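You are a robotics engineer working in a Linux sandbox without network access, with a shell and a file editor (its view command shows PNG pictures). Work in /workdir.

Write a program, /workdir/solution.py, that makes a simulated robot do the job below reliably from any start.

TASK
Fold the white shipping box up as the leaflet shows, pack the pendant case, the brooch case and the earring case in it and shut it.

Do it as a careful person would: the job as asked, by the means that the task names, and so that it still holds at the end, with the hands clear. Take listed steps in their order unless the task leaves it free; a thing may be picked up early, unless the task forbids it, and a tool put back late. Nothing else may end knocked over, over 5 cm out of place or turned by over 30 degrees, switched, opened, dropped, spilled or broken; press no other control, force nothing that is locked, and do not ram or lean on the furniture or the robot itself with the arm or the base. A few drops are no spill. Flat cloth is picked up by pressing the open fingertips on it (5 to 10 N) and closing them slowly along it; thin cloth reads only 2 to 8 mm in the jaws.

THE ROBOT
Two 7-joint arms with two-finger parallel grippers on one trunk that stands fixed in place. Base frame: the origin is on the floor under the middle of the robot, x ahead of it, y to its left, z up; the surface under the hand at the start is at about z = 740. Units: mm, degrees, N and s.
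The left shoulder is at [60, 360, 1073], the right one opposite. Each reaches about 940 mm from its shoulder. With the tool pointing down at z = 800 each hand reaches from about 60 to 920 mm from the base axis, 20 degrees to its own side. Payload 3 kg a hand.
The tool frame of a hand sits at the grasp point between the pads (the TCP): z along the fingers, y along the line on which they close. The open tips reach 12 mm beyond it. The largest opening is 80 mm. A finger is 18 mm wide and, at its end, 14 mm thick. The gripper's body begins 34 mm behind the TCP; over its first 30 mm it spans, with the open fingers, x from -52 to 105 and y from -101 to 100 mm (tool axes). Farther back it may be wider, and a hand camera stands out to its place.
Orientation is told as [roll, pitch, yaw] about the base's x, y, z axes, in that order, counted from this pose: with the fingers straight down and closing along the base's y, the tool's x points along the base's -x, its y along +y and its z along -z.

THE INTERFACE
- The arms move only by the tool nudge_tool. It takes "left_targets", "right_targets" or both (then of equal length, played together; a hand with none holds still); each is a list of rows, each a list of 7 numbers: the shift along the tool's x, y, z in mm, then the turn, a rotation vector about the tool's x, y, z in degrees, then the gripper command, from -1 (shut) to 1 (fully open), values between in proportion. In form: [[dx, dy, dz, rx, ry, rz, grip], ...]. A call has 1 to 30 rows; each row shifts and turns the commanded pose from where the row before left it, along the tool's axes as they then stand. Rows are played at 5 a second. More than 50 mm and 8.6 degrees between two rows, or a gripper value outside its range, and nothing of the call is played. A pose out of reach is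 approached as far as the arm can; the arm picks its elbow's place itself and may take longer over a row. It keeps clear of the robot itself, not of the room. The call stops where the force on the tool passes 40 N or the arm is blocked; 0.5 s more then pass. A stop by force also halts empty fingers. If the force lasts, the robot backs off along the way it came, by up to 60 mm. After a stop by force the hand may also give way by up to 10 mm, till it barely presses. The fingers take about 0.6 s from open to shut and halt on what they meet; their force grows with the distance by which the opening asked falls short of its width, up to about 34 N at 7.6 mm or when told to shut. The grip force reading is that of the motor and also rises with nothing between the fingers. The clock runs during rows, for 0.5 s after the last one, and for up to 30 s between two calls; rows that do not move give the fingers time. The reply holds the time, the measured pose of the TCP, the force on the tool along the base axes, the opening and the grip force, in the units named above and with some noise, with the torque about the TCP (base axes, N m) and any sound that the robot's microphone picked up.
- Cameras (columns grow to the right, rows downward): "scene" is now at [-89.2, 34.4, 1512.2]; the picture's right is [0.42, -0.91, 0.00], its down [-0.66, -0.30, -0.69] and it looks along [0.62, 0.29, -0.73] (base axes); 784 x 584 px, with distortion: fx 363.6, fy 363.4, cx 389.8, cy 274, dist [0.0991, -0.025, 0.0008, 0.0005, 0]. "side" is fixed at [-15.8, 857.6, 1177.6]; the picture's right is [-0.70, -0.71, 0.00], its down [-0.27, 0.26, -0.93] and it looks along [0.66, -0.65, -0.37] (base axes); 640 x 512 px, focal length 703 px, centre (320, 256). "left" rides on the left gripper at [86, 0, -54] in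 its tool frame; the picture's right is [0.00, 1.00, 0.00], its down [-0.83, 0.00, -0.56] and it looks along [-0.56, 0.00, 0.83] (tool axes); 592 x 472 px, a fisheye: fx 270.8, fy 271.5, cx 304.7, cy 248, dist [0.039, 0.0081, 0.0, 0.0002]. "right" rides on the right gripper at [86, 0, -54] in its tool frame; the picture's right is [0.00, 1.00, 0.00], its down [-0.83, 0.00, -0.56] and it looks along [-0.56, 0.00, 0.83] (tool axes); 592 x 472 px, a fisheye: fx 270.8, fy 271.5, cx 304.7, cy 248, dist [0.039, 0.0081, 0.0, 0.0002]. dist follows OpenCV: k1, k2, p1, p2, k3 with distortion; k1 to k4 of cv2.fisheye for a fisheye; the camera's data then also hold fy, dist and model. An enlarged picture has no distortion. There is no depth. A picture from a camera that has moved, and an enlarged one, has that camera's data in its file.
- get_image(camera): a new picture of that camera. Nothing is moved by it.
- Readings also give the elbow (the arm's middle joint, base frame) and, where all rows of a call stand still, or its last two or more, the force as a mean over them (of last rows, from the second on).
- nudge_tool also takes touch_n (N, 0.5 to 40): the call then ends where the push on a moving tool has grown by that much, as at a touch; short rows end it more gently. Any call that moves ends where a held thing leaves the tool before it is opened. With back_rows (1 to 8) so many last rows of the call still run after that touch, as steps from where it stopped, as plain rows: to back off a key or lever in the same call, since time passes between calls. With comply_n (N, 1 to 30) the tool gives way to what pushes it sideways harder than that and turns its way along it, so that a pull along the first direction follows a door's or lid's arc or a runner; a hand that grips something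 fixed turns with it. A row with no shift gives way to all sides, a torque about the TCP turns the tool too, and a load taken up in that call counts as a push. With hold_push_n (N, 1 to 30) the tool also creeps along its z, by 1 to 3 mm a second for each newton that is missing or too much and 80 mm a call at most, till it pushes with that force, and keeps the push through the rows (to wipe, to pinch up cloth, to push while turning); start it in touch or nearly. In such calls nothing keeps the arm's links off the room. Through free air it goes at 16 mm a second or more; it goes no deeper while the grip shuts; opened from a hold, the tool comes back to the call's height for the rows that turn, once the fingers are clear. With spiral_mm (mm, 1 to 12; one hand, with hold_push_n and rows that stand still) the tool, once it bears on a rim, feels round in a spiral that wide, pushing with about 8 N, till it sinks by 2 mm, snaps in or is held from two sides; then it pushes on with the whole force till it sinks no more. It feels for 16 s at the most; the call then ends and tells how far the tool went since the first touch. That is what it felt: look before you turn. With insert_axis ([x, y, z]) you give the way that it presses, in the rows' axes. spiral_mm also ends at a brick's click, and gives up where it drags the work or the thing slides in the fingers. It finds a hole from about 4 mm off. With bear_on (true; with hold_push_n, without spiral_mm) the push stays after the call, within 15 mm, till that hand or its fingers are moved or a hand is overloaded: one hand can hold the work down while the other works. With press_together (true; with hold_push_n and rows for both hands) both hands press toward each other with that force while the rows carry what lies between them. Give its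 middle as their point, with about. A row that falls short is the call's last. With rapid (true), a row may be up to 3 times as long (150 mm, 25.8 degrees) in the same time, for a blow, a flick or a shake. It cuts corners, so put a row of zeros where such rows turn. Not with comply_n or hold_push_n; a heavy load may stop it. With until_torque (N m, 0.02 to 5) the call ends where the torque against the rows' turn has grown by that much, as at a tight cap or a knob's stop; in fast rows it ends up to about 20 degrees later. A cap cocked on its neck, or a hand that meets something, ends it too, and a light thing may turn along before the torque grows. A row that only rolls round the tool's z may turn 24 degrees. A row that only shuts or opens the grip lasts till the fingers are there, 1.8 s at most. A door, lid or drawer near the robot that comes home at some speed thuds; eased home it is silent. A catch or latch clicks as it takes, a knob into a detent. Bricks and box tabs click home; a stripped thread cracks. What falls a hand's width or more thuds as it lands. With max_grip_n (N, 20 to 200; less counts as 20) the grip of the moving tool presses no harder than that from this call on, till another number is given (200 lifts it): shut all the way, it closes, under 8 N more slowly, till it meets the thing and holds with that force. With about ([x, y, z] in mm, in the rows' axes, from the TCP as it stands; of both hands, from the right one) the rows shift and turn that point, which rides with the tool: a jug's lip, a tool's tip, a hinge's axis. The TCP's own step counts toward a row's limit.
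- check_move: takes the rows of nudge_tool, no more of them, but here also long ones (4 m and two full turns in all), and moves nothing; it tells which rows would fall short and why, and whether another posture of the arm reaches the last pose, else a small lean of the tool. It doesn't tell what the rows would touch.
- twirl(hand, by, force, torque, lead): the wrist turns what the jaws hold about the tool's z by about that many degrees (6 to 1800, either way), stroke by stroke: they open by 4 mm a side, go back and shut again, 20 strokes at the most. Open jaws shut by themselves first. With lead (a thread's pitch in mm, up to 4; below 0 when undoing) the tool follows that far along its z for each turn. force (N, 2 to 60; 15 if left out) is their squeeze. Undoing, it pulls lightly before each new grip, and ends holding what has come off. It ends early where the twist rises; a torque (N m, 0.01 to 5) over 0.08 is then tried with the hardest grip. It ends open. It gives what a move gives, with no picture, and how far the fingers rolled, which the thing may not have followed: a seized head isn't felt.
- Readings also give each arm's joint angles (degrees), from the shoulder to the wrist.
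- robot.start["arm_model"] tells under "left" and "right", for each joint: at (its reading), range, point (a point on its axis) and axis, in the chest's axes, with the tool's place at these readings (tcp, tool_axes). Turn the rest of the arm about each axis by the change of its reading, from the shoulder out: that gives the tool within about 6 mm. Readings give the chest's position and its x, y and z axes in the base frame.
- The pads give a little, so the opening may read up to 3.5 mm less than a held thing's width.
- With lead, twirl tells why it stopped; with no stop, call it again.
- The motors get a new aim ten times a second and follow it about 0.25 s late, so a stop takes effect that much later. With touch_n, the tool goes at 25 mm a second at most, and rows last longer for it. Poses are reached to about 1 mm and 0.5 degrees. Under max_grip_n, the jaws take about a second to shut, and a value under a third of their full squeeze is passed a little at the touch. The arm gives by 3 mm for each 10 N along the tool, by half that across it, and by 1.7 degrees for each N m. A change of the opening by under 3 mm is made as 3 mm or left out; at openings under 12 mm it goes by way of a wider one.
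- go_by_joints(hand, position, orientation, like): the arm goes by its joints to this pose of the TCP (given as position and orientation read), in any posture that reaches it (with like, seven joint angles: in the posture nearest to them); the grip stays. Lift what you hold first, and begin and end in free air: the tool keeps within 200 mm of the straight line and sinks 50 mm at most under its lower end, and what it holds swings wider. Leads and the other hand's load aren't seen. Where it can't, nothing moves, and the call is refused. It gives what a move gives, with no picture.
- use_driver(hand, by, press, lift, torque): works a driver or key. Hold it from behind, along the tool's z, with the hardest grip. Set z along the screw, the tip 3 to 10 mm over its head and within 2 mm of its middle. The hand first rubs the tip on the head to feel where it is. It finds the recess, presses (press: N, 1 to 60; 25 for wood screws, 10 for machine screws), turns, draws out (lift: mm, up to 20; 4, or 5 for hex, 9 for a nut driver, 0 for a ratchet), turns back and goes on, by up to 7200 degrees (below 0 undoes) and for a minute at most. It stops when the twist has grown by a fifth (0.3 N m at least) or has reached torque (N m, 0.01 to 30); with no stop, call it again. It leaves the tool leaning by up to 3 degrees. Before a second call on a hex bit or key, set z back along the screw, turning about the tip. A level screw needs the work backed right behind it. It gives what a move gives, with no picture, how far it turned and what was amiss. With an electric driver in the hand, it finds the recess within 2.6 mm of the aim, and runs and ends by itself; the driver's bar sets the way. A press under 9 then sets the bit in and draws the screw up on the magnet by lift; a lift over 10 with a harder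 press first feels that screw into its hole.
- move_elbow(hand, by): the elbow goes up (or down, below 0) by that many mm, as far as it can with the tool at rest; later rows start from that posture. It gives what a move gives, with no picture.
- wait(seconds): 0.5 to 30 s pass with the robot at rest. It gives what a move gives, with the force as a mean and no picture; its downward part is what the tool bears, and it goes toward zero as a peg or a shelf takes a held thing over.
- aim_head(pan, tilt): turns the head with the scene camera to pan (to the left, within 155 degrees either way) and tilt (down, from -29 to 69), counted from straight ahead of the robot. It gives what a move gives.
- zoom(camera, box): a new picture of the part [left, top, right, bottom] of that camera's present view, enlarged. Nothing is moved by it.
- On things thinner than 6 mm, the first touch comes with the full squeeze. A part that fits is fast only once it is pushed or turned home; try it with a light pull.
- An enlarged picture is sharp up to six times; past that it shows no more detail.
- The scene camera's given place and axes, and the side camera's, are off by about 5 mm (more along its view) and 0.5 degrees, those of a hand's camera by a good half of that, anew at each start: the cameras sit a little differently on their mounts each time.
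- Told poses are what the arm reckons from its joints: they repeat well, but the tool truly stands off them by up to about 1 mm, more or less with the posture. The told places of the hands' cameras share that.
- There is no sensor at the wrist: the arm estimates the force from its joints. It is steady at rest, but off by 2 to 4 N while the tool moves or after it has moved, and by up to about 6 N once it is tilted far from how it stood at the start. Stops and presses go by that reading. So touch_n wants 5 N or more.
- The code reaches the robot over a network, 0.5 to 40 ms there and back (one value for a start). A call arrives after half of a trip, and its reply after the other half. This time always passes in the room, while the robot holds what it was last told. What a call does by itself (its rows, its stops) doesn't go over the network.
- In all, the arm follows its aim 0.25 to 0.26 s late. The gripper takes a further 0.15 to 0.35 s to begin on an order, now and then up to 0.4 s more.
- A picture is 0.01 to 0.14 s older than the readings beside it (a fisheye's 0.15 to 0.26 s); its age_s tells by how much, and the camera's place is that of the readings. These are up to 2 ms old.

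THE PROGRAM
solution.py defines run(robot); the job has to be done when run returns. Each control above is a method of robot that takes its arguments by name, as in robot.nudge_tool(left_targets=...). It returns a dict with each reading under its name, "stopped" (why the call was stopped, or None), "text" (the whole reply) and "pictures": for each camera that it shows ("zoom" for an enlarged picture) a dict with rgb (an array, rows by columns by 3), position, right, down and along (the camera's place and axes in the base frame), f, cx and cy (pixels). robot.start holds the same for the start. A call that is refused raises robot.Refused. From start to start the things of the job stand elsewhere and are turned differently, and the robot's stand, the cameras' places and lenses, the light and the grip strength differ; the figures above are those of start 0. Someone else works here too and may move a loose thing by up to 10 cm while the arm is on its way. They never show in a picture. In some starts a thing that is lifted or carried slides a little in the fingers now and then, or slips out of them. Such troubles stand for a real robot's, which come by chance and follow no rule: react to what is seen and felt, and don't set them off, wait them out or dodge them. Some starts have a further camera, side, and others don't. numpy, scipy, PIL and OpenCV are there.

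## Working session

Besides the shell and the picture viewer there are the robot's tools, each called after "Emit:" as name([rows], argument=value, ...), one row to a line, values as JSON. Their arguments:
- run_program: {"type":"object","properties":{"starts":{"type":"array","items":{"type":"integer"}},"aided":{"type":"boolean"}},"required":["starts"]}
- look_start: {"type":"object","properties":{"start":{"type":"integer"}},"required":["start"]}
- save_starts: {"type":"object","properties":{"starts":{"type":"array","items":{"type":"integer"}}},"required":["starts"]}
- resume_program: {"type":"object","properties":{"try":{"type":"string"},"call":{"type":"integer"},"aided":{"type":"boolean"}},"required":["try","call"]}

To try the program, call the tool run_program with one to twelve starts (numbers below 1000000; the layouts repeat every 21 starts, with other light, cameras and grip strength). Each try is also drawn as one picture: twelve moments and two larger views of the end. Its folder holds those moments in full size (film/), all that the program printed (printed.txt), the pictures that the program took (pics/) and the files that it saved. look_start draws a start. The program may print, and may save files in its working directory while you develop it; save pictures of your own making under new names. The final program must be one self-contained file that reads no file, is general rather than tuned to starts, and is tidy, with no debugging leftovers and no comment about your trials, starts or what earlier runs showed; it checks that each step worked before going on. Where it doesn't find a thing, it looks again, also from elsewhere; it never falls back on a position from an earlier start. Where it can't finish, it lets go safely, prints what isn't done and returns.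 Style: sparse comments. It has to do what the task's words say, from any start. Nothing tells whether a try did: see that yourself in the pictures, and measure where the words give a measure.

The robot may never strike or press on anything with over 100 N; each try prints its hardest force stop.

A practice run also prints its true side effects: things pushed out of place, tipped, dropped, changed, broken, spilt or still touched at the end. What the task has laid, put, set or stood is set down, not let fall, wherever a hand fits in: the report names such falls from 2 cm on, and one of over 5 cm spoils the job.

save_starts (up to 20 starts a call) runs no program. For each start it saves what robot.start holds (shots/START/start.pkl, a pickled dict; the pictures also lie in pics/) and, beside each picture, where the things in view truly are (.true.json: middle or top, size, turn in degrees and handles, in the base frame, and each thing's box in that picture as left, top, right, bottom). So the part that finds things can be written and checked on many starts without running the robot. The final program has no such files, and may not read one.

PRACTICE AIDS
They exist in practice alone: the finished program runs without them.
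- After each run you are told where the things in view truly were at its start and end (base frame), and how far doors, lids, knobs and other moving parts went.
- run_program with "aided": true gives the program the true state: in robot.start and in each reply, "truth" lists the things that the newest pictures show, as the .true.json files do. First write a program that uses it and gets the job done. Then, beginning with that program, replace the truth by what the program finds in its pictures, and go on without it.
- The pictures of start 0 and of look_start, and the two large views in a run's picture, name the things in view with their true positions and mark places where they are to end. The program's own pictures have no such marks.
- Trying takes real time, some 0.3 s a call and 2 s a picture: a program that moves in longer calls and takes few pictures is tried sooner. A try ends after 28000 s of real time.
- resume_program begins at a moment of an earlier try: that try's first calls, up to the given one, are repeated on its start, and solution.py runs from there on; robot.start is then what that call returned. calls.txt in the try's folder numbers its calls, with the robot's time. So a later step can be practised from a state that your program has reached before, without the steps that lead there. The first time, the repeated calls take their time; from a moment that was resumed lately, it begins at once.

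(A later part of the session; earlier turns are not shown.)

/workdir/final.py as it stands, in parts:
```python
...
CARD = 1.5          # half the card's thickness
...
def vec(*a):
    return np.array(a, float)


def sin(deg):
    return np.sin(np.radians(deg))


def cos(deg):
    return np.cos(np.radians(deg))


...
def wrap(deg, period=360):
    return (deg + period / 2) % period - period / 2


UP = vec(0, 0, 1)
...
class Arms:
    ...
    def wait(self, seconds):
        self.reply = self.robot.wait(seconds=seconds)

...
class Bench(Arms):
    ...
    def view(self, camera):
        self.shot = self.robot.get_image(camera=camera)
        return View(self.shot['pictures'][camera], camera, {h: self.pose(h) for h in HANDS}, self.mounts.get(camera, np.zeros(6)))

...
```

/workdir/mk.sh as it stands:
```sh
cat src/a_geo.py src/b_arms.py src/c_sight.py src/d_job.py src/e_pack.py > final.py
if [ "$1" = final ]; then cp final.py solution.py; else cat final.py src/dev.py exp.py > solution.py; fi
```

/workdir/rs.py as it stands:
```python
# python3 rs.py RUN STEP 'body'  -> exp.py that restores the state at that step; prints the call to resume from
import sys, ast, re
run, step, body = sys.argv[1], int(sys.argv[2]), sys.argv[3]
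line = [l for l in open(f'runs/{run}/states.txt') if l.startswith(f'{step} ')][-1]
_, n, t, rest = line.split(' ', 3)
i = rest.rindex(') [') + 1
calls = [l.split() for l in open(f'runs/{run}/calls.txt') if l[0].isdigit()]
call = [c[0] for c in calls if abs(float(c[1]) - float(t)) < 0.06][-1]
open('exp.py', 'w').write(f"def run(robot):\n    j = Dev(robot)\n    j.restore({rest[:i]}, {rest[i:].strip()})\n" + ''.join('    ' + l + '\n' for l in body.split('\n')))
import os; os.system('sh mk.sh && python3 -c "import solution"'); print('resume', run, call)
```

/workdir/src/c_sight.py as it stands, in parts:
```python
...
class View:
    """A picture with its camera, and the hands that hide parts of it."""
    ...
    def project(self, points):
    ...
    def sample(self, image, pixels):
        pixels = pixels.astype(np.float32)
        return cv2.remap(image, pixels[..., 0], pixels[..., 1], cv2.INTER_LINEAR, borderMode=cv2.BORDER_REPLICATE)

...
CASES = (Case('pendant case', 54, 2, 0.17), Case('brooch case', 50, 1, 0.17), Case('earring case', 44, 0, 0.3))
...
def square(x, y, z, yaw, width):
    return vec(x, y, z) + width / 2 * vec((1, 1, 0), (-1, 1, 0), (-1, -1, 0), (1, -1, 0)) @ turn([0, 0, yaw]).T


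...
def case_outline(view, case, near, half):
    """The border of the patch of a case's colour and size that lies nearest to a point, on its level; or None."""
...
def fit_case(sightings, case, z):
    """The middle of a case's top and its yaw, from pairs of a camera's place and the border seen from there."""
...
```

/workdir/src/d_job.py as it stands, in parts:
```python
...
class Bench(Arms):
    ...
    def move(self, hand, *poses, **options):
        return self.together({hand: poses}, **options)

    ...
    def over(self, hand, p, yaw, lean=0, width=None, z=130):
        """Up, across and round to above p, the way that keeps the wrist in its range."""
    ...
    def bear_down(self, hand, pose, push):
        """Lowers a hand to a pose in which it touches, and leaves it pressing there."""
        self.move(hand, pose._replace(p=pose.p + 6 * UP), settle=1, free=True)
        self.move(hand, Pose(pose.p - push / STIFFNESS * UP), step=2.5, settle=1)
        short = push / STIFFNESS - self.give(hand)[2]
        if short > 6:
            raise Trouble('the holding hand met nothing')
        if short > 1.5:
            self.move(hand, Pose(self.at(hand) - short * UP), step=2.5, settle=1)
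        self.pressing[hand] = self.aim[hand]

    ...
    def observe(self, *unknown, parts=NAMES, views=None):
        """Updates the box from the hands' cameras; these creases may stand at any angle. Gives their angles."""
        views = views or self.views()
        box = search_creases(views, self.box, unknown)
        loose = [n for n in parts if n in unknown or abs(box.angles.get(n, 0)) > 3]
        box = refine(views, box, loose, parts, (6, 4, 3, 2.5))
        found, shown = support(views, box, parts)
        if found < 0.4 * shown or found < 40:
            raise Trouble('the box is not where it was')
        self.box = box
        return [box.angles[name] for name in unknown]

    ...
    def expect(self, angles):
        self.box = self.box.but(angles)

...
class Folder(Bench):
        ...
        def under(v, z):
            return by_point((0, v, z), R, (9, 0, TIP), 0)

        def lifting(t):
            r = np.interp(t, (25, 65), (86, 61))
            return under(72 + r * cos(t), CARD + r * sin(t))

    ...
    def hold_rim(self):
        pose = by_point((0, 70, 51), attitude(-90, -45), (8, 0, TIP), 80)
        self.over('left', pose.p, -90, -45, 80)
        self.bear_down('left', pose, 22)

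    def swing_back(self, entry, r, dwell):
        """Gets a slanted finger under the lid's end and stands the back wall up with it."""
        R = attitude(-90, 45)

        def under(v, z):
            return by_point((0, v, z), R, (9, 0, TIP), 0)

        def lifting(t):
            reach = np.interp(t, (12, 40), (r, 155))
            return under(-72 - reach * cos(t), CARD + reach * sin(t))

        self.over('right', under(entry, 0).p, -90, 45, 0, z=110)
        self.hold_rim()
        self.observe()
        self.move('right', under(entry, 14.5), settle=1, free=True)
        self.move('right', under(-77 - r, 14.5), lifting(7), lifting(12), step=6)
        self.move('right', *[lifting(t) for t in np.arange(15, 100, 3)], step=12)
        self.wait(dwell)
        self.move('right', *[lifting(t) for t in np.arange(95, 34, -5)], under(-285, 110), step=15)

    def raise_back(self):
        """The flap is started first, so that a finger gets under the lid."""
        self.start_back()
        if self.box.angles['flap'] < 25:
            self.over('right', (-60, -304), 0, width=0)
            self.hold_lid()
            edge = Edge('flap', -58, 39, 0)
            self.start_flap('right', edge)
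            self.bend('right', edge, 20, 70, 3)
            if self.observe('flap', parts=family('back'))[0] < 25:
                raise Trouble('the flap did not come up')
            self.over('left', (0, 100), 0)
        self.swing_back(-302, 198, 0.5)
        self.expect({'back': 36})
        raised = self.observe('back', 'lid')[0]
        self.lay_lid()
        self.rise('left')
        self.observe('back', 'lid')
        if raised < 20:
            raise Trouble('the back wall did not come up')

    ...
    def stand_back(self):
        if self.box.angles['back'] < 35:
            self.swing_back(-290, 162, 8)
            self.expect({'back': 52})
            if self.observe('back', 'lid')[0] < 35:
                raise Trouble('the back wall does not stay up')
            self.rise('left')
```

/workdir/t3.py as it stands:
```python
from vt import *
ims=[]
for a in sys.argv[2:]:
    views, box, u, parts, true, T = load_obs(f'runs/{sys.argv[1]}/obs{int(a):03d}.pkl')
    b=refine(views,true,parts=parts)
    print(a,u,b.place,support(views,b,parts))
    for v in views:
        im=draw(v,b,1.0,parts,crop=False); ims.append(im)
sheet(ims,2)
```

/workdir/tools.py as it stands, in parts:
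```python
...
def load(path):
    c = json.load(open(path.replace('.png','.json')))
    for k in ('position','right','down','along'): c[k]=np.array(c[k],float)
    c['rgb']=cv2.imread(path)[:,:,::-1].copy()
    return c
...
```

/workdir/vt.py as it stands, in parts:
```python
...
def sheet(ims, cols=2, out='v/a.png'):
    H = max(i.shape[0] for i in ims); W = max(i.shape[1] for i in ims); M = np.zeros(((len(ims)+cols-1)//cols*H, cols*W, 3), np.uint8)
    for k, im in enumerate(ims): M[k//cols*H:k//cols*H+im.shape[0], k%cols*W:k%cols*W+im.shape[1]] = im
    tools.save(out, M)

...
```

```bash
cd /workdir; cat ed.py; python3 - <<'E'
import re
p='src/d_job.py'; s=open(p).read()
def rep(a,b):
    global s
    assert s.count(a)==1,(a,s.count(a)); s=s.replace(a,b)
rep("""        if short > 1.5:
""","""        if abs(short) > 1.2:
""")
rep("self.bear_down('left', pose, 22)","self.bear_down('left', pose, 24)")
rep("def swing_back(self, entry, r, dwell):","def swing_back(self, entry, r, top, dwell):")
rep("""            reach = np.interp(t, (12, 40), (r, 155))
            return under(-72 - reach * cos(t), CARD + reach * sin(t))
""","""            return under(-72 - r * cos(t), CARD + r * sin(t))
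""")
rep("""        self.move('right', *[lifting(t) for t in np.arange(15, 100, 3)], step=12)
        self.wait(dwell)
        self.move('right', *[lifting(t) for t in np.arange(95, 34, -5)], under(-285, 110), step=15)
""","""        self.move('right', *[lifting(t) for t in np.linspace(15, top, 30)], step=12)
        self.wait(dwell)
        self.move('right', *[lifting(t) for t in np.linspace(top, 35, 14)[1:]], under(-285, 110), step=18)
""")
rep("self.swing_back(-302, 198, 0.5)","self.swing_back(-302, 198, 102, 0.5)")
rep("self.swing_back(-290, 162, 8)","self.swing_back(-290, 162, 100, 8)")
rep("""            self.over('left', (0, 100), 0)
        self.swing_back""","""            self.over('left', (0, 100), 0)
            self.expect({'back': 4})
        self.swing_back""")
rep("if found < 0.4 * shown or found < 40:","if found < 0.3 * shown or found < 40:")
open(p,'w').write(s)
E
python3 rs.py 069_start19 7 "j.clicks = 2
j.do(7)"
```

```text
import re,sys
def rep(path, name, new):
    """replace method/function `name` in path by text new (append if missing)"""
    s=open(path).read()
    ind=re.match(r' *',new.lstrip('\n')).group(0)
    m=re.search(r'^'+ind+r'def '+name+r'\(.*?(?=^ {0,%d}(?:def |class |[A-Za-z#])|\Z)'%len(ind),s,re.S|re.M)
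    new=new.lstrip('\n')
    s = s[:m.start()]+new+s[m.end():] if m else s+new
    open(path,'w').write(s)
def put(path, text):
    ind=re.match(r' *',text.lstrip('\n')).group(0)
    for part in re.split(r'(?m)^(?='+ind+r'def )',text.lstrip('\n')):
        if part.strip(): rep(path, re.match(r' *def (\w+)',part).group(1), part)
if __name__=='__main__': put(sys.argv[1], sys.stdin.read())
resume 069_start19 248
```

```bash
cd /workdir; sed -i "s/self.bear_down('left', pose, 24)/self.bear_down('left', pose, 22)/" src/d_job.py; sh mk.sh
```

```text
(no output)
```

Emit:
resume_program(try="069_start19", call=248, aided=true)

```text
start 19: the program ran to its end; ended at 744 s after 160 calls; force stops 0; side effects: order pendant is still touched; picture: runs/073_start19/film.png
truly, at the start (base frame, mm): white shipping box middle [670.0, 120.0, 741.0], turned -180.0 degrees; pendant case middle [677.0, 381.0, 756.0], turned 92.0 degrees; white shipping box inside top [670.0, 118.0, 743.0], turned -180.0 degrees; brooch case middle [593.0, 370.0, 756.0], turned 97.0 degrees; earring case middle [510.0, 360.0, 756.0], turned 102.0 degrees; white shipping box back wall middle [670.0, 24.0, 741.0], turned to -0.0 degrees (shut 90.0, open 0.0); white shipping box lid middle [670.0, -67.0, 741.0], turned to 0.0 degrees (shut 90.0, open 0.0); white shipping box left back ear middle [790.0, 24.0, 741.0], turned to 0.0 degrees (shut 90.0, open 0.0); white shipping box right back ear middle [550.0, 24.0, 741.0], turned to 0.0 degrees (shut 90.0, open 0.0); white shipping box left lid wing middle [780.0, -70.0, 741.0], turned to 0.0 degrees (shut 90.0, open 0.0); white shipping box right lid wing middle [560.0, -70.0, 741.0], turned to 0.0 degrees (shut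 90.0, open 0.0); white shipping box left side middle [791.0, 120.0, 741.0], turned to 0.0 degrees (shut 90.0, open 0.0); white shipping box right side middle [549.0, 120.0, 741.0], turned to 0.0 degrees (shut 90.0, open 0.0); white shipping box lid flap middle [670.0, -153.0, 741.0], turned to 0.0 degrees (shut 90.0, open 0.0); box leaflet middle [930.0, 60.0, 873.0], turned -90.0 degrees; white shipping box front wall middle [670.0, 215.0, 741.0], turned to -0.0 degrees (shut 90.0, open 0.0)
truly, at the end (base frame, mm): white shipping box middle [508.0, 49.0, 741.0], turned -179.0 degrees; pendant case middle [452.0, 42.0, 810.0], turned 91.0 degrees; white shipping box inside top [508.0, 48.0, 743.0], turned -179.0 degrees; brooch case middle [593.0, 370.0, 756.0], turned 97.0 degrees; earring case middle [510.0, 360.0, 756.0], turned 102.0 degrees; white shipping box right side middle [411.0, 47.0, 766.0], turned to 88.8 degrees (shut 90.0, open 0.0); white shipping box right back ear middle [440.0, -20.0, 766.0], turned to 90.1 degrees (shut 90.0, open 0.0); white shipping box right front ear middle [439.0, 116.0, 766.0], turned to 89.6 degrees (shut 90.0, open 0.0); white shipping box wall top middle [507.0, 118.0, 790.0], turned to 80.6 degrees (shut 90.0, open 0.0); white shipping box inner wall middle [507.0, 114.0, 767.0], turned to 98.4 degrees (shut 90.0, open 0.0); white shipping box front wall middle [506.0, 121.0, 766.0], turned to 89.5 degrees (shut 90.0, open 0.0); white shipping box back wall middle [510.0, -40.0, 758.0], turned to 43.5 degrees (shut 90.0, open 0.0); white shipping box right lid wing middle [420.0, -97.0, 836.0], turned to 92.4 degrees (shut 90.0, open 0.0); white shipping box left back ear middle [579.0, -16.0, 766.0], turned to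 91.9 degrees (shut 90.0, open 0.0); white shipping box lid flap middle [512.0, -147.0, 885.0], turned to 63.1 degrees (shut 90.0, open 0.0); white shipping box lid middle [511.0, -105.0, 821.0], turned to 0.3 degrees (shut 90.0, open 0.0)
truly, parts that move: white shipping box back wall turns from 90 (shut) to 0 (open) degrees: -0 at the start, -0 to 44.8 on the way, 43.5 at the end; white shipping box lid turns from 90 (shut) to 0 (open) degrees: 0 at the start, -2.6 to 11.6 on the way, 0.3 at the end; white shipping box left back ear turns from 90 (shut) to 0 (open) degrees: 0 at the start, 0 to 91.9 on the way, 91.9 at the end; white shipping box right back ear turns from 90 (shut) to 0 (open) degrees: 0 at the start, 0 to 90.1 on the way, 90.1 at the end; white shipping box left lid wing turns from 90 (shut) to 0 (open) degrees: 0 at the start, 0 to 160.3 on the way, 95.4 at the end; white shipping box right lid wing turns from 90 (shut) to 0 (open) degrees: 0 at the start, 0 to 155.5 on the way, 92.4 at the end; white shipping box left side turns from 90 (shut) to 0 (open) degrees: 0 at the start, 0 to 88.9 on the way, 88.8 at the end; white shipping box right side turns from 90 (shut) to 0 (open) degrees: 0 at the start, 0 to 88.9 on the way, 88.8 at the end
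== 7 raising the back wall t=451.4
  460 o2 [503.8  45.3   1.8] e[-2.2 -1.7 -0.2] 110/318 fr=85/90 nfe=84/90
  488 o4 [504.5  45.5   1.6] e[-1.5 -0.5 -0.4] 193/198
  514 o6 [505.1  45.8   1.4] e[-0.9 -1.2  0.4] 182/189 fl=36/35
  529 o8 [504.9  45.5   1.5] e[-1.1 -1.5  0.5] 242/404 in=104/99 nfe=76/90 ffe=83/90
  546 o10 [506.2  44.7   1.4] e[ 0.2 -2.3  0.4] 307/544 ba=39 li=-1/0
  561 o12 [506.5  46.    1.2] e[ 0.5 -1.   0.2] 420/695 ba=8/9 li=-1/-3
== 8 folding the wings and the flap t=561.4
  576 o14 [504.9  47.3   1.1] e[-2.1  0.3  0.1] 201/211 ba=0/10
  LOST
  613 o16 [504.9  47.3   1.1] e[-2.1  0.3  0.1] 6/169 nw=0/92
  LOST
  650 o18 [504.9  47.3   1.1] e[-3.1  1.3  0.1] 1/149 fw=0/95
  LOST
  672 o20 [504.9  47.3   1.1] e[-3.1  1.3  0.1] 30/180 fl=35/63
  680 o22 [505.8  47.1   1.1] e[-1.2 -0.9  0.1] 274/439 ba=12
== 9 standing the back wall up t=680.0
  692 o24 [506.1  44.9   1.6] e[-0.9 -3.1  0.6] 203/338 fr=81/90 ri=90/81 in=108/98
  718 o26 [505.1  44.8   1.3] e[-2.9 -3.2  0.3] 107/221 ba=51/45 li=113/1
== 10 packing the pendant case t=719.2
  730 c28 pe [680.2 380.3 757.3   2. ] e[ 3.2 -0.7 -8.7  0. ] tilt0
  733 c29 pe [680.6 380.4 760.2   2. ] e[ 3.6 -0.6 -5.8 -0. ] tilt0
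TROUBLE 743.5 the pendant case is not where it was
```

View /workdir/runs/073_start19/film.png

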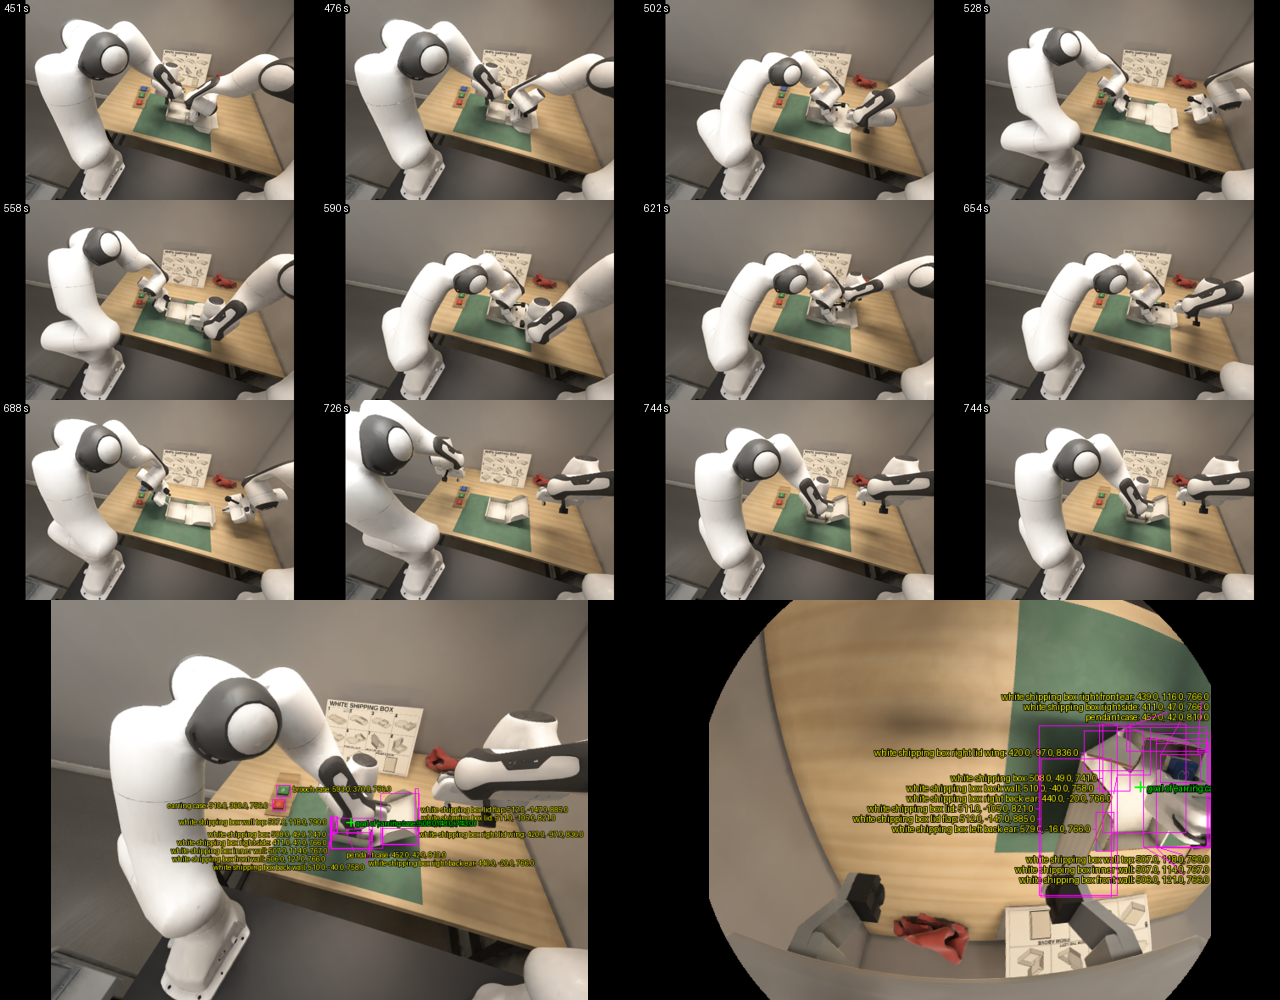

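```bash
cd /workdir; cat vt.py; cat runs/073_start19/log.txt | cut -c1-170 | sed -n '1,200p' | awk 'NR>=18'| tail -100
```

```text
import sys, time, json, glob, importlib, numpy as np, cv2
import tools
from final import *
import final as F
np.set_printoptions(precision=2, suppress=True, linewidth=170)
CAM_R = np.array([[0,1,0],[-0.8288,0,-0.5595],[-0.5595,0,0.8288]])
def tool_of(c, w=80):
    A = np.array([c['right'], c['down'], c['along']]); R = A.T @ CAM_R
    return Pose(c['position'] - R @ vec(86,0,-54), R, w)
def load_view(path, w=80, other=None):
    c = tools.load(path); cam = path.split('_')[-1][:-4]
    if c.get('dist') is not None: c['dist'] = np.array(c['dist'])
    hands = {cam: tool_of(c, w)} if cam in HANDS else {}
    if other: hands.update(other)
    return View(c, cam, hands)
def draw(view, box, scale=2, parts=NAMES, crop=True):
    im = cv2.resize(view.rgb, None, fx=scale, fy=scale, interpolation=cv2.INTER_CUBIC)
    m, px, n = visible_marks(view, box.frames(), parts); o, s = find_edges(view, px, n, 2.5)
    for p, k, oo in zip(px, s, o):
        cv2.circle(im, tuple(int(round(a*16)) for a in (p+0.5)*scale-0.5), 20, (0,255,0) if k > .5 and abs(oo) < 1 else (255,200,0) if k > .5 else (255,0,0), -1, cv2.LINE_AA, 4)
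    if crop and len(px):
        a = np.maximum(0, (px.min(0)-15)*scale).astype(int); b = ((px.max(0)+15)*scale).astype(int); im = im[a[1]:b[1], a[0]:b[0]]
    return im
def sheet(ims, cols=2, out='v/a.png'):
    H = max(i.shape[0] for i in ims); W = max(i.shape[1] for i in ims); M = np.zeros(((len(ims)+cols-1)//cols*H, cols*W, 3), np.uint8)
    for k, im in enumerate(ims): M[k//cols*H:k//cols*H+im.shape[0], k%cols*W:k%cols*W+im.shape[1]] = im
    tools.save(out, M)

import pickle
def load_obs(path):
    vs, place, angles, unknown, parts, T = pickle.load(open(path, 'rb'))
    views = [View(p, c, {h: Pose(*x) for h, x in hands.items()}, m) for p, c, hands, m in vs]
    box = Box(*place, angles)
    true = box.but({n: t['now'] for n, t in T.items() if 'now' in t})
    return views, box, unknown, parts, true, T
34 510.4 wait:wait l[0.5 -142.5 17.1]F[-5 4 21]w80.0g0 r[-57.7 -281.9 39.4]F[-1 -5 -1]w0.0g14 
35 511.7 bend:4 l[0.5 -142.5 17 ]F[-5 5 21]w80.0g1 R[-58.1 -311.2 46.2]F[1 1 0]w0.0g14 
36 513.0 rise:3 l[0.5 -142.5 17 ]F[-5 4 21]w80.0g0 R[-57.6 -311.1 109.9]F[-1 -1 -0]w0.0g14 
37 514.0 wait:wait l[0.5 -142.5 17.1]F[-5 4 21]w80.0g0 r[-57.6 -311.1 109.8]F[-1 -1 -1]w0.0g14 
40 515.8 rise:5 L[-0.7 -142.8 129.5]F[-2 -0 -1]w79.8g0 r[-56.5 -311.6 109.5]F[-1 -1 -1]w0.0g15 
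41 518.9 over:13 L[-0.5 99.1 130.6]F[-0 -1 0]w79.8g0 r[-56.5 -311.7 109.5]F[-0 0 1]w0.0g14 
42 522.0 over:13 l[-0.3 99.1 130.4]F[0 1 -1]w79.8g0 R[0.8 -316.6 110.1]F[-2 -0 0]w0.0g14 
43 525.1 over:13 L[0.3 72.9 130 ]F[-2 1 0]w79.8g0 r[0.8 -316.5 110 ]F[-2 0 1]w0.0g14 
44 526.2 bear_down:3 L[-0 73 70.5]F[-4 1 -1]w79.8g0 r[0.8 -316.6 110 ]F[-2 -0 0]w0.0g14 
45 528.2 bear_down:7 L[-0.1 72.9 65.4]F[-7 1 25]w79.8g0 r[0.3 -316.6 110.2]F[-2 -0 0]w0.0g15 
46 529.2 wait:wait l[-0.1 72.9 65.4]F[-6 1 25]w79.8g0 r[0.3 -316.6 110.2]F[-2 -0 0]w0.0g14 
49 530.9 swing_back:5 l[0.2 73.3 65.3]F[-6 1 25]w79.8g0 R[-0.4 -317.8 16.4]F[-2 -1 2]w0.0g14 
50 533.6 swing_back:11 l[0.3 73.3 65.3]F[-6 1 24]w79.8g0 R[-0.1 -280.3 44.5]F[-3 -2 -0]w0.0g14 
51 540.1 swing_back:30 l[0.7 73.3 65.3]F[-4 -0 24]w79.8g0 R[-0.3 -45.2 198.2]F[-2 -2 4]w0.0g14 
52 541.1 wait:wait l[0.7 73.3 65.3]F[-4 -0 24]w79.8g0 r[-0.3 -45.3 198.2]F[-2 -2 4]w0.0g14 
53 544.8 swing_back:16 l[0.7 73.3 65.3]F[-4 0 25]w79.8g0 R[0.2 -299.6 112.1]F[-2 0 1]w0.0g14 
54 545.8 wait:wait l[0.7 73.3 65.3]F[-4 -0 24]w79.8g0 r[-0.1 -299.7 112.3]F[-2 0 0]w0.0g15 
57 547.7 rise:4 l[-0.7 74.1 65.3]F[-4 -0 23]w79.8g0 R[-0.5 -298.6 220.6]F[-2 -0 -0]w0.0g15 
58 550.8 over:13 l[-0.7 74.1 65.3]F[-4 -0 24]w79.8g0 R[-112.1 -130 219.4]F[-0 -1 1]w0.0g14 
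59 552.1 lay_lid:4 l[-0.7 74.1 65.3]F[-5 0 26]w79.8g0 R[-112.5 -130.2 117.7]F[-2 -1 1]w0.0g14 
60 555.4 lay_lid:14 l[-0.5 74.1 65.5]F[-4 0 25]w79.8g0 R[-111.3 -184 19.6]F[-1 -1 0]w0.0g15 
61 557.9 wait:wait l[-0.5 74.1 65.5]F[-4 -0 24]w79.8g0 r[-111.7 -184.2 19.5]F[-2 -0 0]w0.0g15 
62 559.2 rise:4 l[-0.5 74.1 65.5]F[-4 0 25]w79.8g0 R[-112.2 -183.6 130.5]F[-0 -1 0]w0.0g14 
63 560.4 rise:3 L[-1.6 74.1 129.8]F[-0 1 -2]w79.8g0 r[-111.6 -183.3 130 ]F[1 -0 1]w0.0g15 
64 561.4 wait:wait l[-1.5 74.2 129.8]F[-0 1 -2]w79.8g0 r[-111.7 -183.4 130 ]F[1 -0 1]w0.0g14 
67 564.8 over:12 l[-2.1 72.9 129.8]F[-1 -0 1]w79.8g0 R[-139.9 -249.6 129.7]F[-1 -0 0]w0.0g14 
68 568.0 over:13 L[-1.1 -34.4 130.6]F[1 2 -1]w79.8g0 r[-139.7 -249.7 129.7]F[-0 1 1]w0.0g14 
69 571.1 over:13 L[0.2 -141.7 130 ]F[-1 0 -1]w79.8g0 r[-139.7 -249.7 129.6]F[0 0 0]w0.0g14 
70 572.6 bear_down:5 L[0.3 -141.8 23.2]F[-2 -0 1]w79.8g0 r[-139.8 -249.7 129.7]F[0 -0 -0]w0.0g14 
71 574.7 bear_down:8 L[0.9 -142.5 16.9]F[-8 5 20]w79.8g0 r[-140.2 -249.5 129.9]F[0 -0 -0]w0.0g15 
72 575.7 wait:wait l[0.9 -142.5 16.9]F[-8 5 20]w79.8g0 r[-140.2 -249.6 129.9]F[0 -0 0]w0.0g14 
75 576.7 over:2 l[2.7 -143.8 16.9]F[-8 5 20]w79.8g0 R[-153.1 -204.8 130.2]F[0 -2 -0]w0.0g15 
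76 578.2 start_flap:5 l[2.7 -143.8 16.9]F[-6 4 20]w79.8g0 R[-151 -205 18.6]F[-1 -1 1]w0.0g15 
77 579.8 start_flap:5 l[2.7 -143.8 16.9]F[-6 4 21]w79.8g0 R[-152 -205.4 12 ]F[0 -2 1]w0.0g14 
78 581.5 start_flap:6 l[2.7 -143.9 16.9]F[-6 5 20]w79.8g0 R[-145.3 -205.3 12.3]F[-1 -1 -1]w0.0g14 
79 582.6 start_flap:3 l[2.7 -143.9 16.9]F[-6 4 20]w79.8g0 R[-143.9 -205.1 12.7]F[-3 -0 1]w0.0g14 
80 583.7 start_flap:3 l[2.7 -143.9 16.9]F[-5 4 20]w79.8g0 R[-143.7 -205.1 12.7]F[-6 -0 3]w0.0g14 
81 587.2 start_flap:15 l[4.2 -144.6 17 ]F[-3 2 20]w79.8g0 R[-131.6 -206 39.2]F[-8 -2 3]w0.0g14 
82 589.7 wait:wait l[4.2 -144.6 17 ]F[-3 2 20]w79.8g0 r[-131.5 -205.9 39.4]F[-8 -2 3]w0.0g14 
83 591.5 start_flap:6 l[4.2 -144.6 17 ]F[-4 2 21]w79.8g0 R[-151.5 -205.8 18.9]F[-0 -1 1]w0.0g14 
84 598.0 bend:30 l[4.2 -144.4 17 ]F[-3 2 20]w79.8g0 R[-77.3 -205.3 32.3]F[-4 -4 6]w0.0g14 
85 599.1 bend:3 l[4.2 -144.4 17 ]F[-4 2 20]w79.8g0 R[-74 -205.4 27.5]F[-5 -3 8]w0.0g15 
86 607.6 wait:wait l[4.3 -144.4 17 ]F[-4 3 20]w79.8g0 r[-73.9 -205.4 27.4]F[-4 -3 8]w0.0g14 
87 610.5 bend:12 l[4.3 -144.5 17 ]F[-3 2 20]w79.8g0 R[-150.7 -204.8 47.1]F[-0 -2 1]w0.0g15 
88 611.6 rise:3 l[4.3 -144.5 17 ]F[-2 1 19]w79.8g0 R[-151.2 -205.2 109.6]F[-0 -2 1]w0.0g14 
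89 612.6 wait:wait l[4.3 -144.5 17 ]F[-3 2 20]w79.8g0 r[-151 -205.3 109.5]F[-0 -2 1]w0.0g14 
92 613.7 rise:1 l[4.3 -144.5 17 ]F[-2 2 20]w79.8g0 R[-151.8 -205 130.2]F[0 -0 -0]w0.0g15 
93 615.6 over:7 l[4.3 -144.5 17 ]F[-3 1 21]w79.8g0 R[153.9 -205.2 129.3]F[-1 -0 -1]w0.0g14 
94 617.7 start_flap:5 l[4.3 -144.6 17 ]F[-3 2 20]w79.8g0 R[151.2 -204.4 18.3]F[0 -0 -0]w0.0g14 
95 619.2 start_flap:5 l[4.3 -144.6 17 ]F[-3 2 20]w79.8g0 R[151 -205 11.9]F[-1 -0 2]w0.0g14 
96 620.9 start_flap:6 l[4.3 -144.6 17 ]F[-3 2 21]w79.8g0 R[147.6 -204.9 12.6]F[7 -1 0]w0.0g15 
97 624.4 start_flap:15 l[4 -144.8 17 ]F[-4 3 22]w79.8g0 R[135 -205.6 41.5]F[7 -4 0]w0.0g15 
98 626.9 wait:wait l[4 -144.8 17 ]F[-4 3 22]w79.8g0 r[135 -205.6 41.5]F[7 -3 1]w0.0g15 
99 628.6 start_flap:6 l[4 -144.8 17 ]F[-4 3 21]w79.8g0 R[151 -204.6 17.9]F[0 -1 2]w0.0g15 
100 635.2 bend:30 l[3.9 -144.9 17 ]F[-4 3 22]w79.8g0 R[79.5 -205.1 31.5]F[4 -1 2]w0.0g14 
101 636.3 bend:3 l[3.9 -144.9 17 ]F[-4 3 22]w79.8g0 R[76.3 -205 26.1]F[3 -2 2]w0.0g14 
102 644.8 wait:wait l[3.9 -144.9 17 ]F[-4 3 22]w79.8g0 r[76.2 -204.9 25.8]F[3 -2 2]w0.0g15 
103 647.7 bend:12 l[3.9 -144.9 17 ]F[-4 3 22]w79.8g0 R[151 -204.6 46.2]F[-2 -0 0]w0.0g14 
104 648.9 rise:3 l[3.9 -144.9 17 ]F[-3 4 21]w79.8g0 R[150.9 -204.9 110 ]F[-2 -1 -1]w0.0g15 
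105 649.9 wait:wait l[3.9 -144.9 17 ]F[-4 3 22]w79.8g0 r[151.4 -204.8 109.6]F[-1 0 0]w0.0g14 
108 650.8 rise:1 l[3.9 -144.9 17 ]F[-4 3 21]w79.8g0 R[151.6 -205 130 ]F[-0 -1 0]w0.0g14 
109 653.8 over:12 l[4 -144.9 17 ]F[-5 4 22]w79.8g0 R[-57.4 -311.4 129.9]F[0 -0 0]w0.0g14 
110 655.4 bend:5 l[4 -144.9 17 ]F[-4 3 21]w79.8g0 R[-57.9 -312.5 25 ]F[0 -1 1]w0.0g14 
111 659.9 bend:20 l[4 -144.9 17 ]F[-4 3 22]w79.8g0 R[-58.5 -256.8 43.4]F[-1 -4 -1]w0.0g15 
112 668.4 wait:wait l[4 -144.9 17 ]F[-4 3 22]w79.8g0 r[-58.5 -256.8 43.4]F[-1 -5 -2]w0.0g14 
113 670.3 bend:7 l[4 -144.9 17 ]F[-4 4 22]w79.8g0 R[-58.5 -311.3 46.2]F[-2 1 -0]w0.0g14 
114 671.4 rise:3 l[4 -144.9 17 ]F[-3 3 20]w79.8g0 R[-58.2 -311.3 109.9]F[-0 1 0]w0.0g14 
115 672.4 wait:wait l[4 -144.9 17 ]F[-4 3 22]w79.8g0 r[-58 -311 110.1]F[-0 2 0]w0.0g15 
118 673.4 rise:1 l[4 -144.9 17 ]F[-4 3 21]w79.8g0 R[-58.8 -311.2 130.6]F[-0 -1 -0]w0.0g15 
119 674.3 over:2 l[4 -144.9 17 ]F[-4 3 22]w79.8g0 R[0.7 -299.7 129.7]F[-1 -0 0]w0.0g15 
120 675.9 rise:5 L[1.4 -143.1 130 ]F[-2 -1 -2]w79.8g0 r[0.8 -300.1 129.5]F[-1 -1 1]w0.0g15 
121 679.0 over:13 L[-0.5 99.3 129.9]F[0 2 -0]w79.8g0 r[0.7 -300.1 129.5]F[-1 -2 -0]w0.0g15 
122 680.0 wait:wait l[-0.3 99.3 129.8]F[0 2 -0]w79.8g0 r[0.7 -300 129.5]F[-0 -2 -0]w0.0g14 
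125 683.5 over:13 l[-1.2 99.4 129.8]F[-1 1 1]w79.8g0 R[-0 -304.8 109.8]F[-1 1 1]w0.0g15 
126 685.0 tuck_elbow:move_elbow l[-1.2 99.5 129.9]F[1 2 0]w79.8g0 r[0.3 -304.5 110.1]F[-2 -0 -0]w0.0g14 right hand out of reach, approached as far as the arm can: row 1
127 688.3 over:13 L[0 73.1 130.3]F[-1 2 -1]w79.8g0 r[0.2 -304.8 110.1]F[-1 0 0]w0.0g14 
128 689.4 bear_down:3 L[-0.1 72.6 71.1]F[-2 -0 -1]w79.8g0 r[0.2 -304.8 110.1]F[-2 0 1]w0.0g14 
129 691.4 bear_down:7 L[0 72.2 65.4]F[-8 2 25]w80.0g0 r[-0.2 -304.9 110.3]F[-2 -0 1]w0.0g14 
130 692.4 wait:wait l[0 72.2 65.4]F[-8 2 25]w80.0g0 r[-0.2 -304.9 110.3]F[-2 0 1]w0.0g15 
133 694.0 swing_back:5 l[0.5 74.4 65.4]F[-8 1 24]w80.0g0 R[-0.3 -305.1 16.7]F[-0 -1 0]w0.0g15 
134 697.4 swing_back:14 l[0.6 74.4 65.4]F[-8 1 25]w80.0g0 R[0.4 -245.3 37.8]F[-2 -0 0]w0.0g15 
135 703.9 swing_back:30 l[0.9 74.6 65.4]F[-7 2 24]w80.0g0 R[-0.2 -59.4 163.2]F[-2 -2 1]w0.0g14 
136 712.4 wait:wait l[1.9 74.5 65.3]F[-5 2 24]w80.0g0 r[-0.3 -59.4 163.4]F[-2 -2 1]w0.0g14 
137 716.5 swing_back:18 l[2 74.8 65.3]F[-5 1 25]w80.0g0 R[0.2 -300 112.4]F[-2 1 -1]w0.0g15 
138 717.5 wait:wait l[2 74.8 65.3]F[-5 0 24]w80.0g0 r[0.2 -299.7 112.1]F[-2 1 -1]w0.0g14 
141 719.2 rise:3 L[0.7 75.1 129.7]F[-3 -1 -2]w79.8g0 r[3.6 -299.7 112 ]F[-1 0 -1]w0.0g14 
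142 719.9 rise:1 l[1.2 75.2 129.6]F[-2 0 -1]w79.8g0 R[3.7 -299.8 130 ]F[-2 -1 -1]w0.0g14 
143 723.0 over:13 l[1 75.1 129.7]F[-1 -0 -0]w79.8g0 R[-62.4 -293.9 239.8]F[-2 -1 -0]w79.8g0 
144 726.1 over:13 L[42.7 354.9 229.8]F[-1 0 -1]w79.8g0 r[-61.7 -294 239.3]F[-0 -0 0]w79.8g0 
145 727.1 wait:wait l[42.7 354.8 230 ]F[0 2 0]w79.8g0 r[-61.8 -294 239.3]F[-0 -0 -0]w79.8g0 
147 728.6 over:4 L[186.5 330.2 146.7]F[1 -0 0]w68.0g0 r[-62.1 -294 239.5]F[-1 1 -0]w79.8g0 
148 729.6 wait:wait l[186.5 330 145.9]F[0 0 -0]w68.0g0 r[-61.7 -294.1 239.3]F[-0 0 0]w79.8g0 
150 730.8 over:2 L[183.6 331.4 66.1]F[0 0 0]w68.0g0 r[-61.6 -293.9 239.3]F[-1 0 -1]w79.8g0 
151 731.6 tuck_elbow:move_elbow l[183.4 331.3 66.4]F[1 -0 -0]w68.0g0 r[-61.7 -294 239.3]F[-1 0 -0]w79.8g0 left hand out of reach, approached as far as the arm can: row 1
152 732.6 wait:wait l[183.4 331.3 66.4]F[1 -0 -0]w68.0g0 r[-61.7 -294 239.3]F[-1 0 -0]w79.8g0 
154 733.6 pick:2 L[180.7 330.7 48.7]F[1 1 0]w68.0g0 r[-61.8 -294 239.3]F[-1 0 -1]w79.8g0 
155 735.5 pick:7 L[180.1 331.1 23 ]F[0 -0 1]w68.0g0 r[-61.7 -294 239.3]F[-1 0 -0]w79.8g0 
156 737.8 pick:7 L[180.2 331.1 23.1]F[0 -0 1]w52.5g21 r[-61.7 -294 239.3]F[-1 -0 -0]w79.8g0 
157 742.5 carry:21 L[-52.3 -1.7 77.1]F[-1 2 1]w52.5g20 r[-62 -294.1 239.6]F[-1 -0 1]w79.8g0 
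158 743.5 wait:wait l[-52.4 -1.8 77 ]F[-1 3 2]w52.5g20 r[-62 -293.9 239.6]F[-1 -0 1]w79.8g0 
```

```bash
cd /workdir; cat > t6.py <<'E'
from vt import *
ims=[]
for f in sys.argv[1:]:
    pic, mount, name, near, half, t, pose = pickle.load(open(f,'rb'))
    case=[c for c in CASES if c.name==name][0]
    v=View(pic,'left',{},mount); b=case_outline(v,case,near,half)
    im=v.rgb.copy()
    if b is not None:
        for p in v.project(b): cv2.circle(im,(int(round(p[0])),int(round(p[1]))),0,(255,255,0),-1)
    if t:
        for dz in (10,-10):
            c=square(*(vec(*t['centre'])+dz*UP),t['yaw'],case.width)
            for p in v.project(c): cv2.circle(im,(int(round(p[0])),int(round(p[1]))),1,(255,0,255),-1)
    print(f,near,t and t['centre'],t and t.get('size'),pose[0])
    c=v.project(near); r=110 if np.linalg.norm(near-v.origin)>150 else 150
    a=np.clip(c-r,0,None).astype(int)
    ims.append(cv2.resize(im[a[1]:a[1]+2*r,a[0]:a[0]+2*r],(450,450),interpolation=cv2.INTER_CUBIC))
sheet(ims,3)
E
python3 t6.py runs/073_start19/case*.pkl
```

```text
runs/073_start19/case028.pkl [683.73 379.73 756.69] [677.0, 381.0, 756.0] [54.0, 54.0, 20.0] [683.9 379.1 886.4]
runs/073_start19/case029.pkl [680.16 380.28 757.33] [677.0, 381.0, 756.0] [54.0, 54.0, 20.0] [680.7 380.3 806.9]
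runs/073_start19/case030.pkl [452.8  41.9 817.6] [452.0, 42.0, 810.0] [54.0, 54.0, 20.0] [452.7  41.8 817.5]
```

View /workdir/v/a.png

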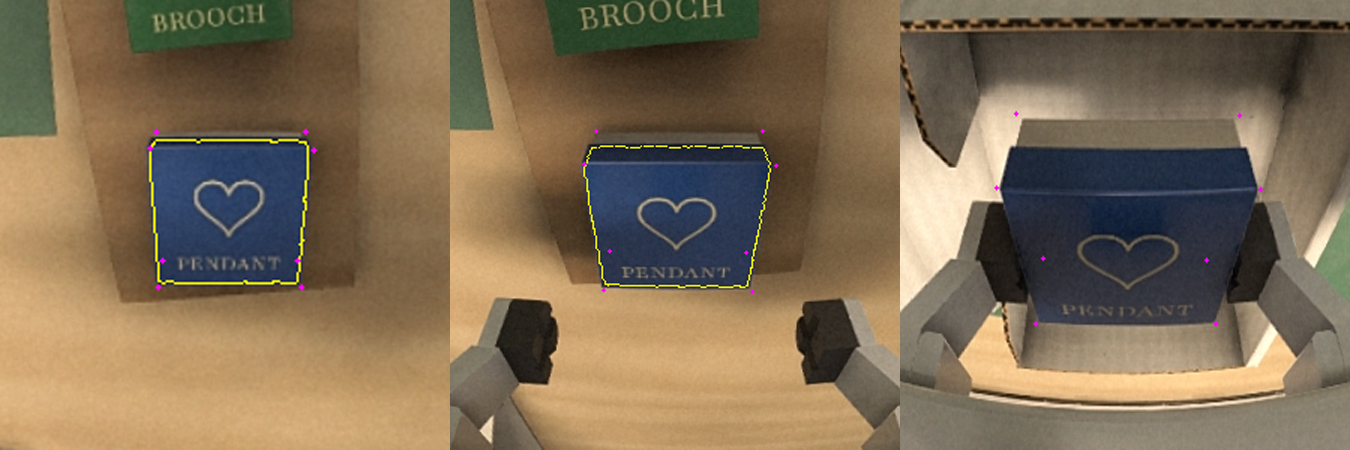

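```bash
cd /workdir; cat > t7.py <<'E'
from vt import *
for f in sys.argv[1:]:
    pic, mount, name, near, half, t, pose = pickle.load(open(f,'rb'))
    rgb=cv2.GaussianBlur(pic['rgb'].astype(np.float32),(0,0),0.7)
    v=View(pic,'left',{},mount); c=v.project(vec(*t['centre'])+10*UP).astype(int)
    print(f)
    for dy in range(-90,70,8):
        p=rgb[c[1]+dy,c[0]+20]; print(dy,p.round(),round((p[2]-max(p[:2]))/(p[2]+15),2),end=' | ')
    print()
E
python3 t7.py runs/073_start19/case03*.pkl; python3 t3.py 073_start19 26 24
```

```text
runs/073_start19/case030.pkl
-90 [131. 117.  98.] -0.29 | -82 [124. 111.  90.] -0.32 | -74 [125. 112.  93.] -0.3 | -66 [33. 47. 68.] 0.25 | -58 [33. 45. 65.] 0.26 | -50 [32. 44. 65.] 0.25 | -42 [30. 41. 66.] 0.3 | -34 [19. 34. 58.] 0.33 | -26 [18. 32. 55.] 0.33 | -18 [32. 38. 54.] 0.23 | -10 [42. 46. 58.] 0.17 | -2 [86. 80. 75.] -0.12 | 6 [52. 55. 64.] 0.11 | 14 [53. 54. 64.] 0.12 | 22 [64. 61. 67.] 0.04 | 30 [158. 143. 123.] -0.26 | 38 [167. 148. 122.] -0.33 | 46 [183. 163. 135.] -0.32 | 54 [193. 169. 137.] -0.36 | 62 [254. 211. 151.] -0.62 | 
26 ('back', 'lid') [509.02  44.71 740.46   1.49] (np.float64(89.54197094994473), 210)
24 () [506.56  46.04 740.46   1.46] (np.float64(197.3967012043134), 360)
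```

View /workdir/v/a.png

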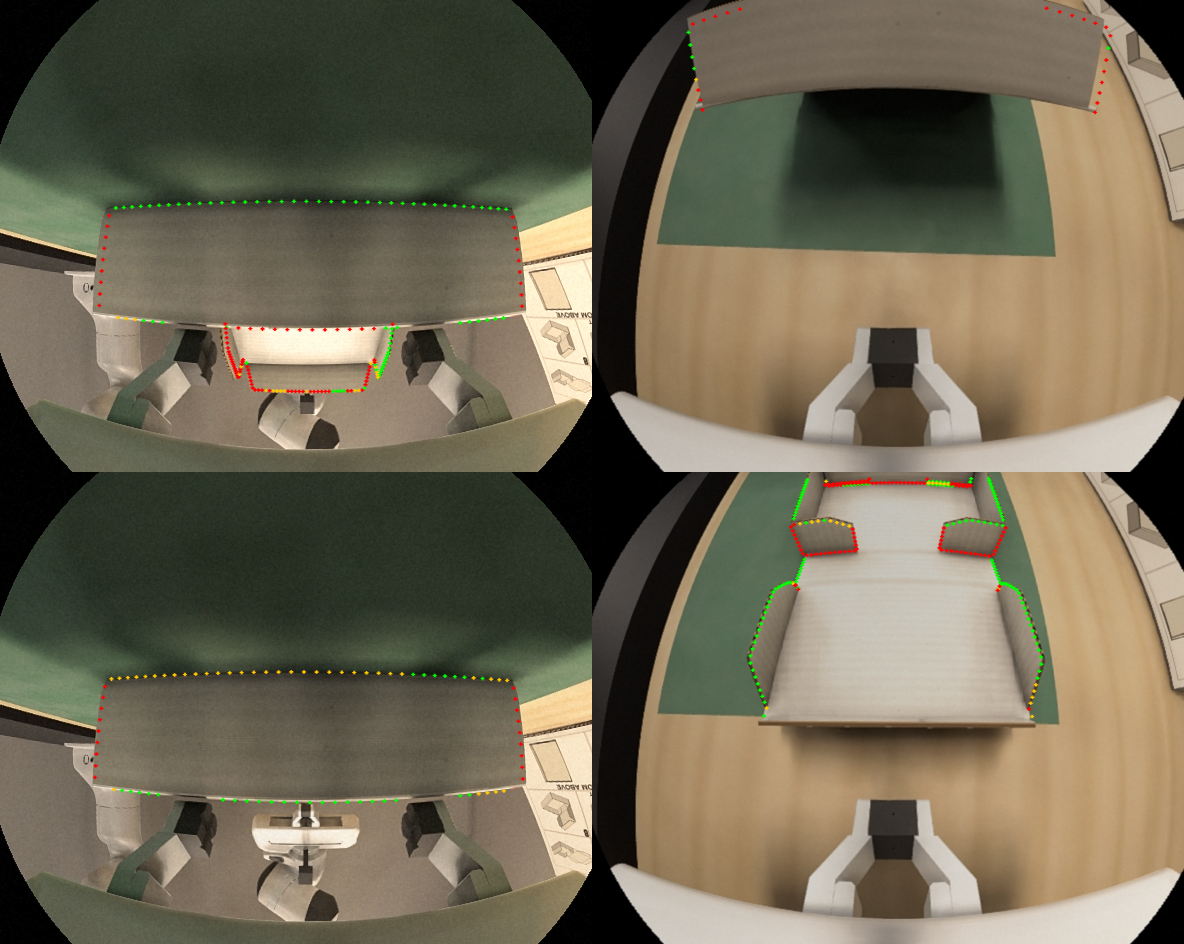

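```bash
cd /workdir; cat t4.py; python3 ed.py src/c_sight.py <<'E'
def case_outline(view, case, near, half):
    """The border of the patch of a case's colour and size that lies nearest to a point, on its level; or None.

    Of all thresholds of the tint, the one is taken that moves the border least.
    """
    grain = max(0.5, half / 250)
    ticks = np.arange(-half, half, grain)
    points = np.stack(np.meshgrid(near[0] + ticks, near[1] + ticks, near[2]), -1)[:, :, 0]
    rgb = cv2.GaussianBlur(view.sample(view.rgb, view.project(points)).astype(np.float32), (0, 0), 1)
    own = rgb[..., case.channel]
    tint = (own - np.delete(rgb, case.channel, -1).max(-1)) / (own + 15)
    patches = []
    for level in np.arange(-0.15, 0.5, 0.025):
        for contour in cv2.findContours(np.uint8(tint > level), cv2.RETR_LIST, cv2.CHAIN_APPROX_NONE)[0]:
            if len(contour) * grain < 2 * case.width:
                continue
            sides = np.multiply(cv2.minAreaRect(contour)[1], grain / case.width)
            area = cv2.contourArea(contour) * (grain / case.width) ** 2
            if 0.75 < min(sides) and max(sides) < 1.6 and area > 0.7 * np.prod(sides):
                inner = cv2.fillPoly(np.zeros(tint.shape, np.uint8), [contour], 1) > 0
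                if np.percentile(tint[inner], 80) > max(case.tint, level) + 0.04:
                    patches.append((area, points[contour[:, 0, 1], contour[:, 0, 0]]))
    if not patches:
        return None
    nearest = min((border.mean(0) for _, border in patches), key=lambda p: np.linalg.norm(p - near))
    areas, borders = zip(*[(a, b) for a, b in patches if np.linalg.norm(b.mean(0) - nearest) < case.width / 2])
    return borders[np.argmin(-np.gradient(areas))] if len(areas) > 1 else borders[0]


E
sh mk.sh; cat > t8.py <<'E'
from vt import *
prev=[]
for f in sys.argv[1:]:
    pic, mount, name, near, half, t, pose = pickle.load(open(f,'rb'))
    case=[c for c in CASES if c.name==name][0]
    v=View(pic,'left',{},mount); b=case_outline(v,case,near,half)
    if b is None: print(f,'NONE'); prev=[]; continue
    prev = prev+[(v.origin,b)] if prev and ph==130 and half==55 else [(v.origin,b)]; ph=half
    x=fit_case(prev,case,near[2])
    print(f[5:],name[:2],half,len(prev),t and np.r_[x[:3]-t['centre']-10*UP,wrap(x[3]-t['yaw'],90)], round(near[2]-t['centre'][2]-10,1))
E
python3 t8.py runs/073_start19/case*.pkl; python3 t6.py runs/073_start19/case*.pkl >/dev/null
```

```text
from vt import *
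# replay observations: python3 t4.py RUN [n...]
for f in sorted(glob.glob(f'runs/{sys.argv[1]}/obs*.pkl')):
    if sys.argv[2:] and str(int(f[-7:-4])) not in sys.argv[2:]: continue
    views, box, u, parts, true, T = load_obs(f); t=time.time()
    if u and u[0].endswith('side') and true.angles[u[0]]>70: u=family(u[0]); box=box.but(dict(zip(u,(91,-22,-22))))
    b = search_creases(views, box, u)
    loose = [n for n in parts if n in u or abs(b.angles.get(n, 0)) > 3]
    b = refine(views, b, loose, parts, (6, 4, 3, 2.5))
    tb=T.get('')
    print(f[-7:-4], tb and b.place[[0,1,3]]-vec(*tb['centre'][:2], wrap(tb['yaw']+180)), np.round(support(views,b,parts)), *[f"{n}={b.angles[n]:.0f}/{true.angles[n]:.0f}" for n in b.angles if n in u or n in T and abs(b.angles[n]-true.angles[n])>4], round(time.time()-t,1))
073_start19/case028.pkl pe 130 1 [ 1.39 -0.79 -5.11  0.1 ] -9.3
073_start19/case029.pkl pe 55 2 [-0.08 -0.83 -1.66  0.08] -8.7
073_start19/case030.pkl pe 55 1 [ 2.88  0.35 -2.58  0.41] -2.4
```

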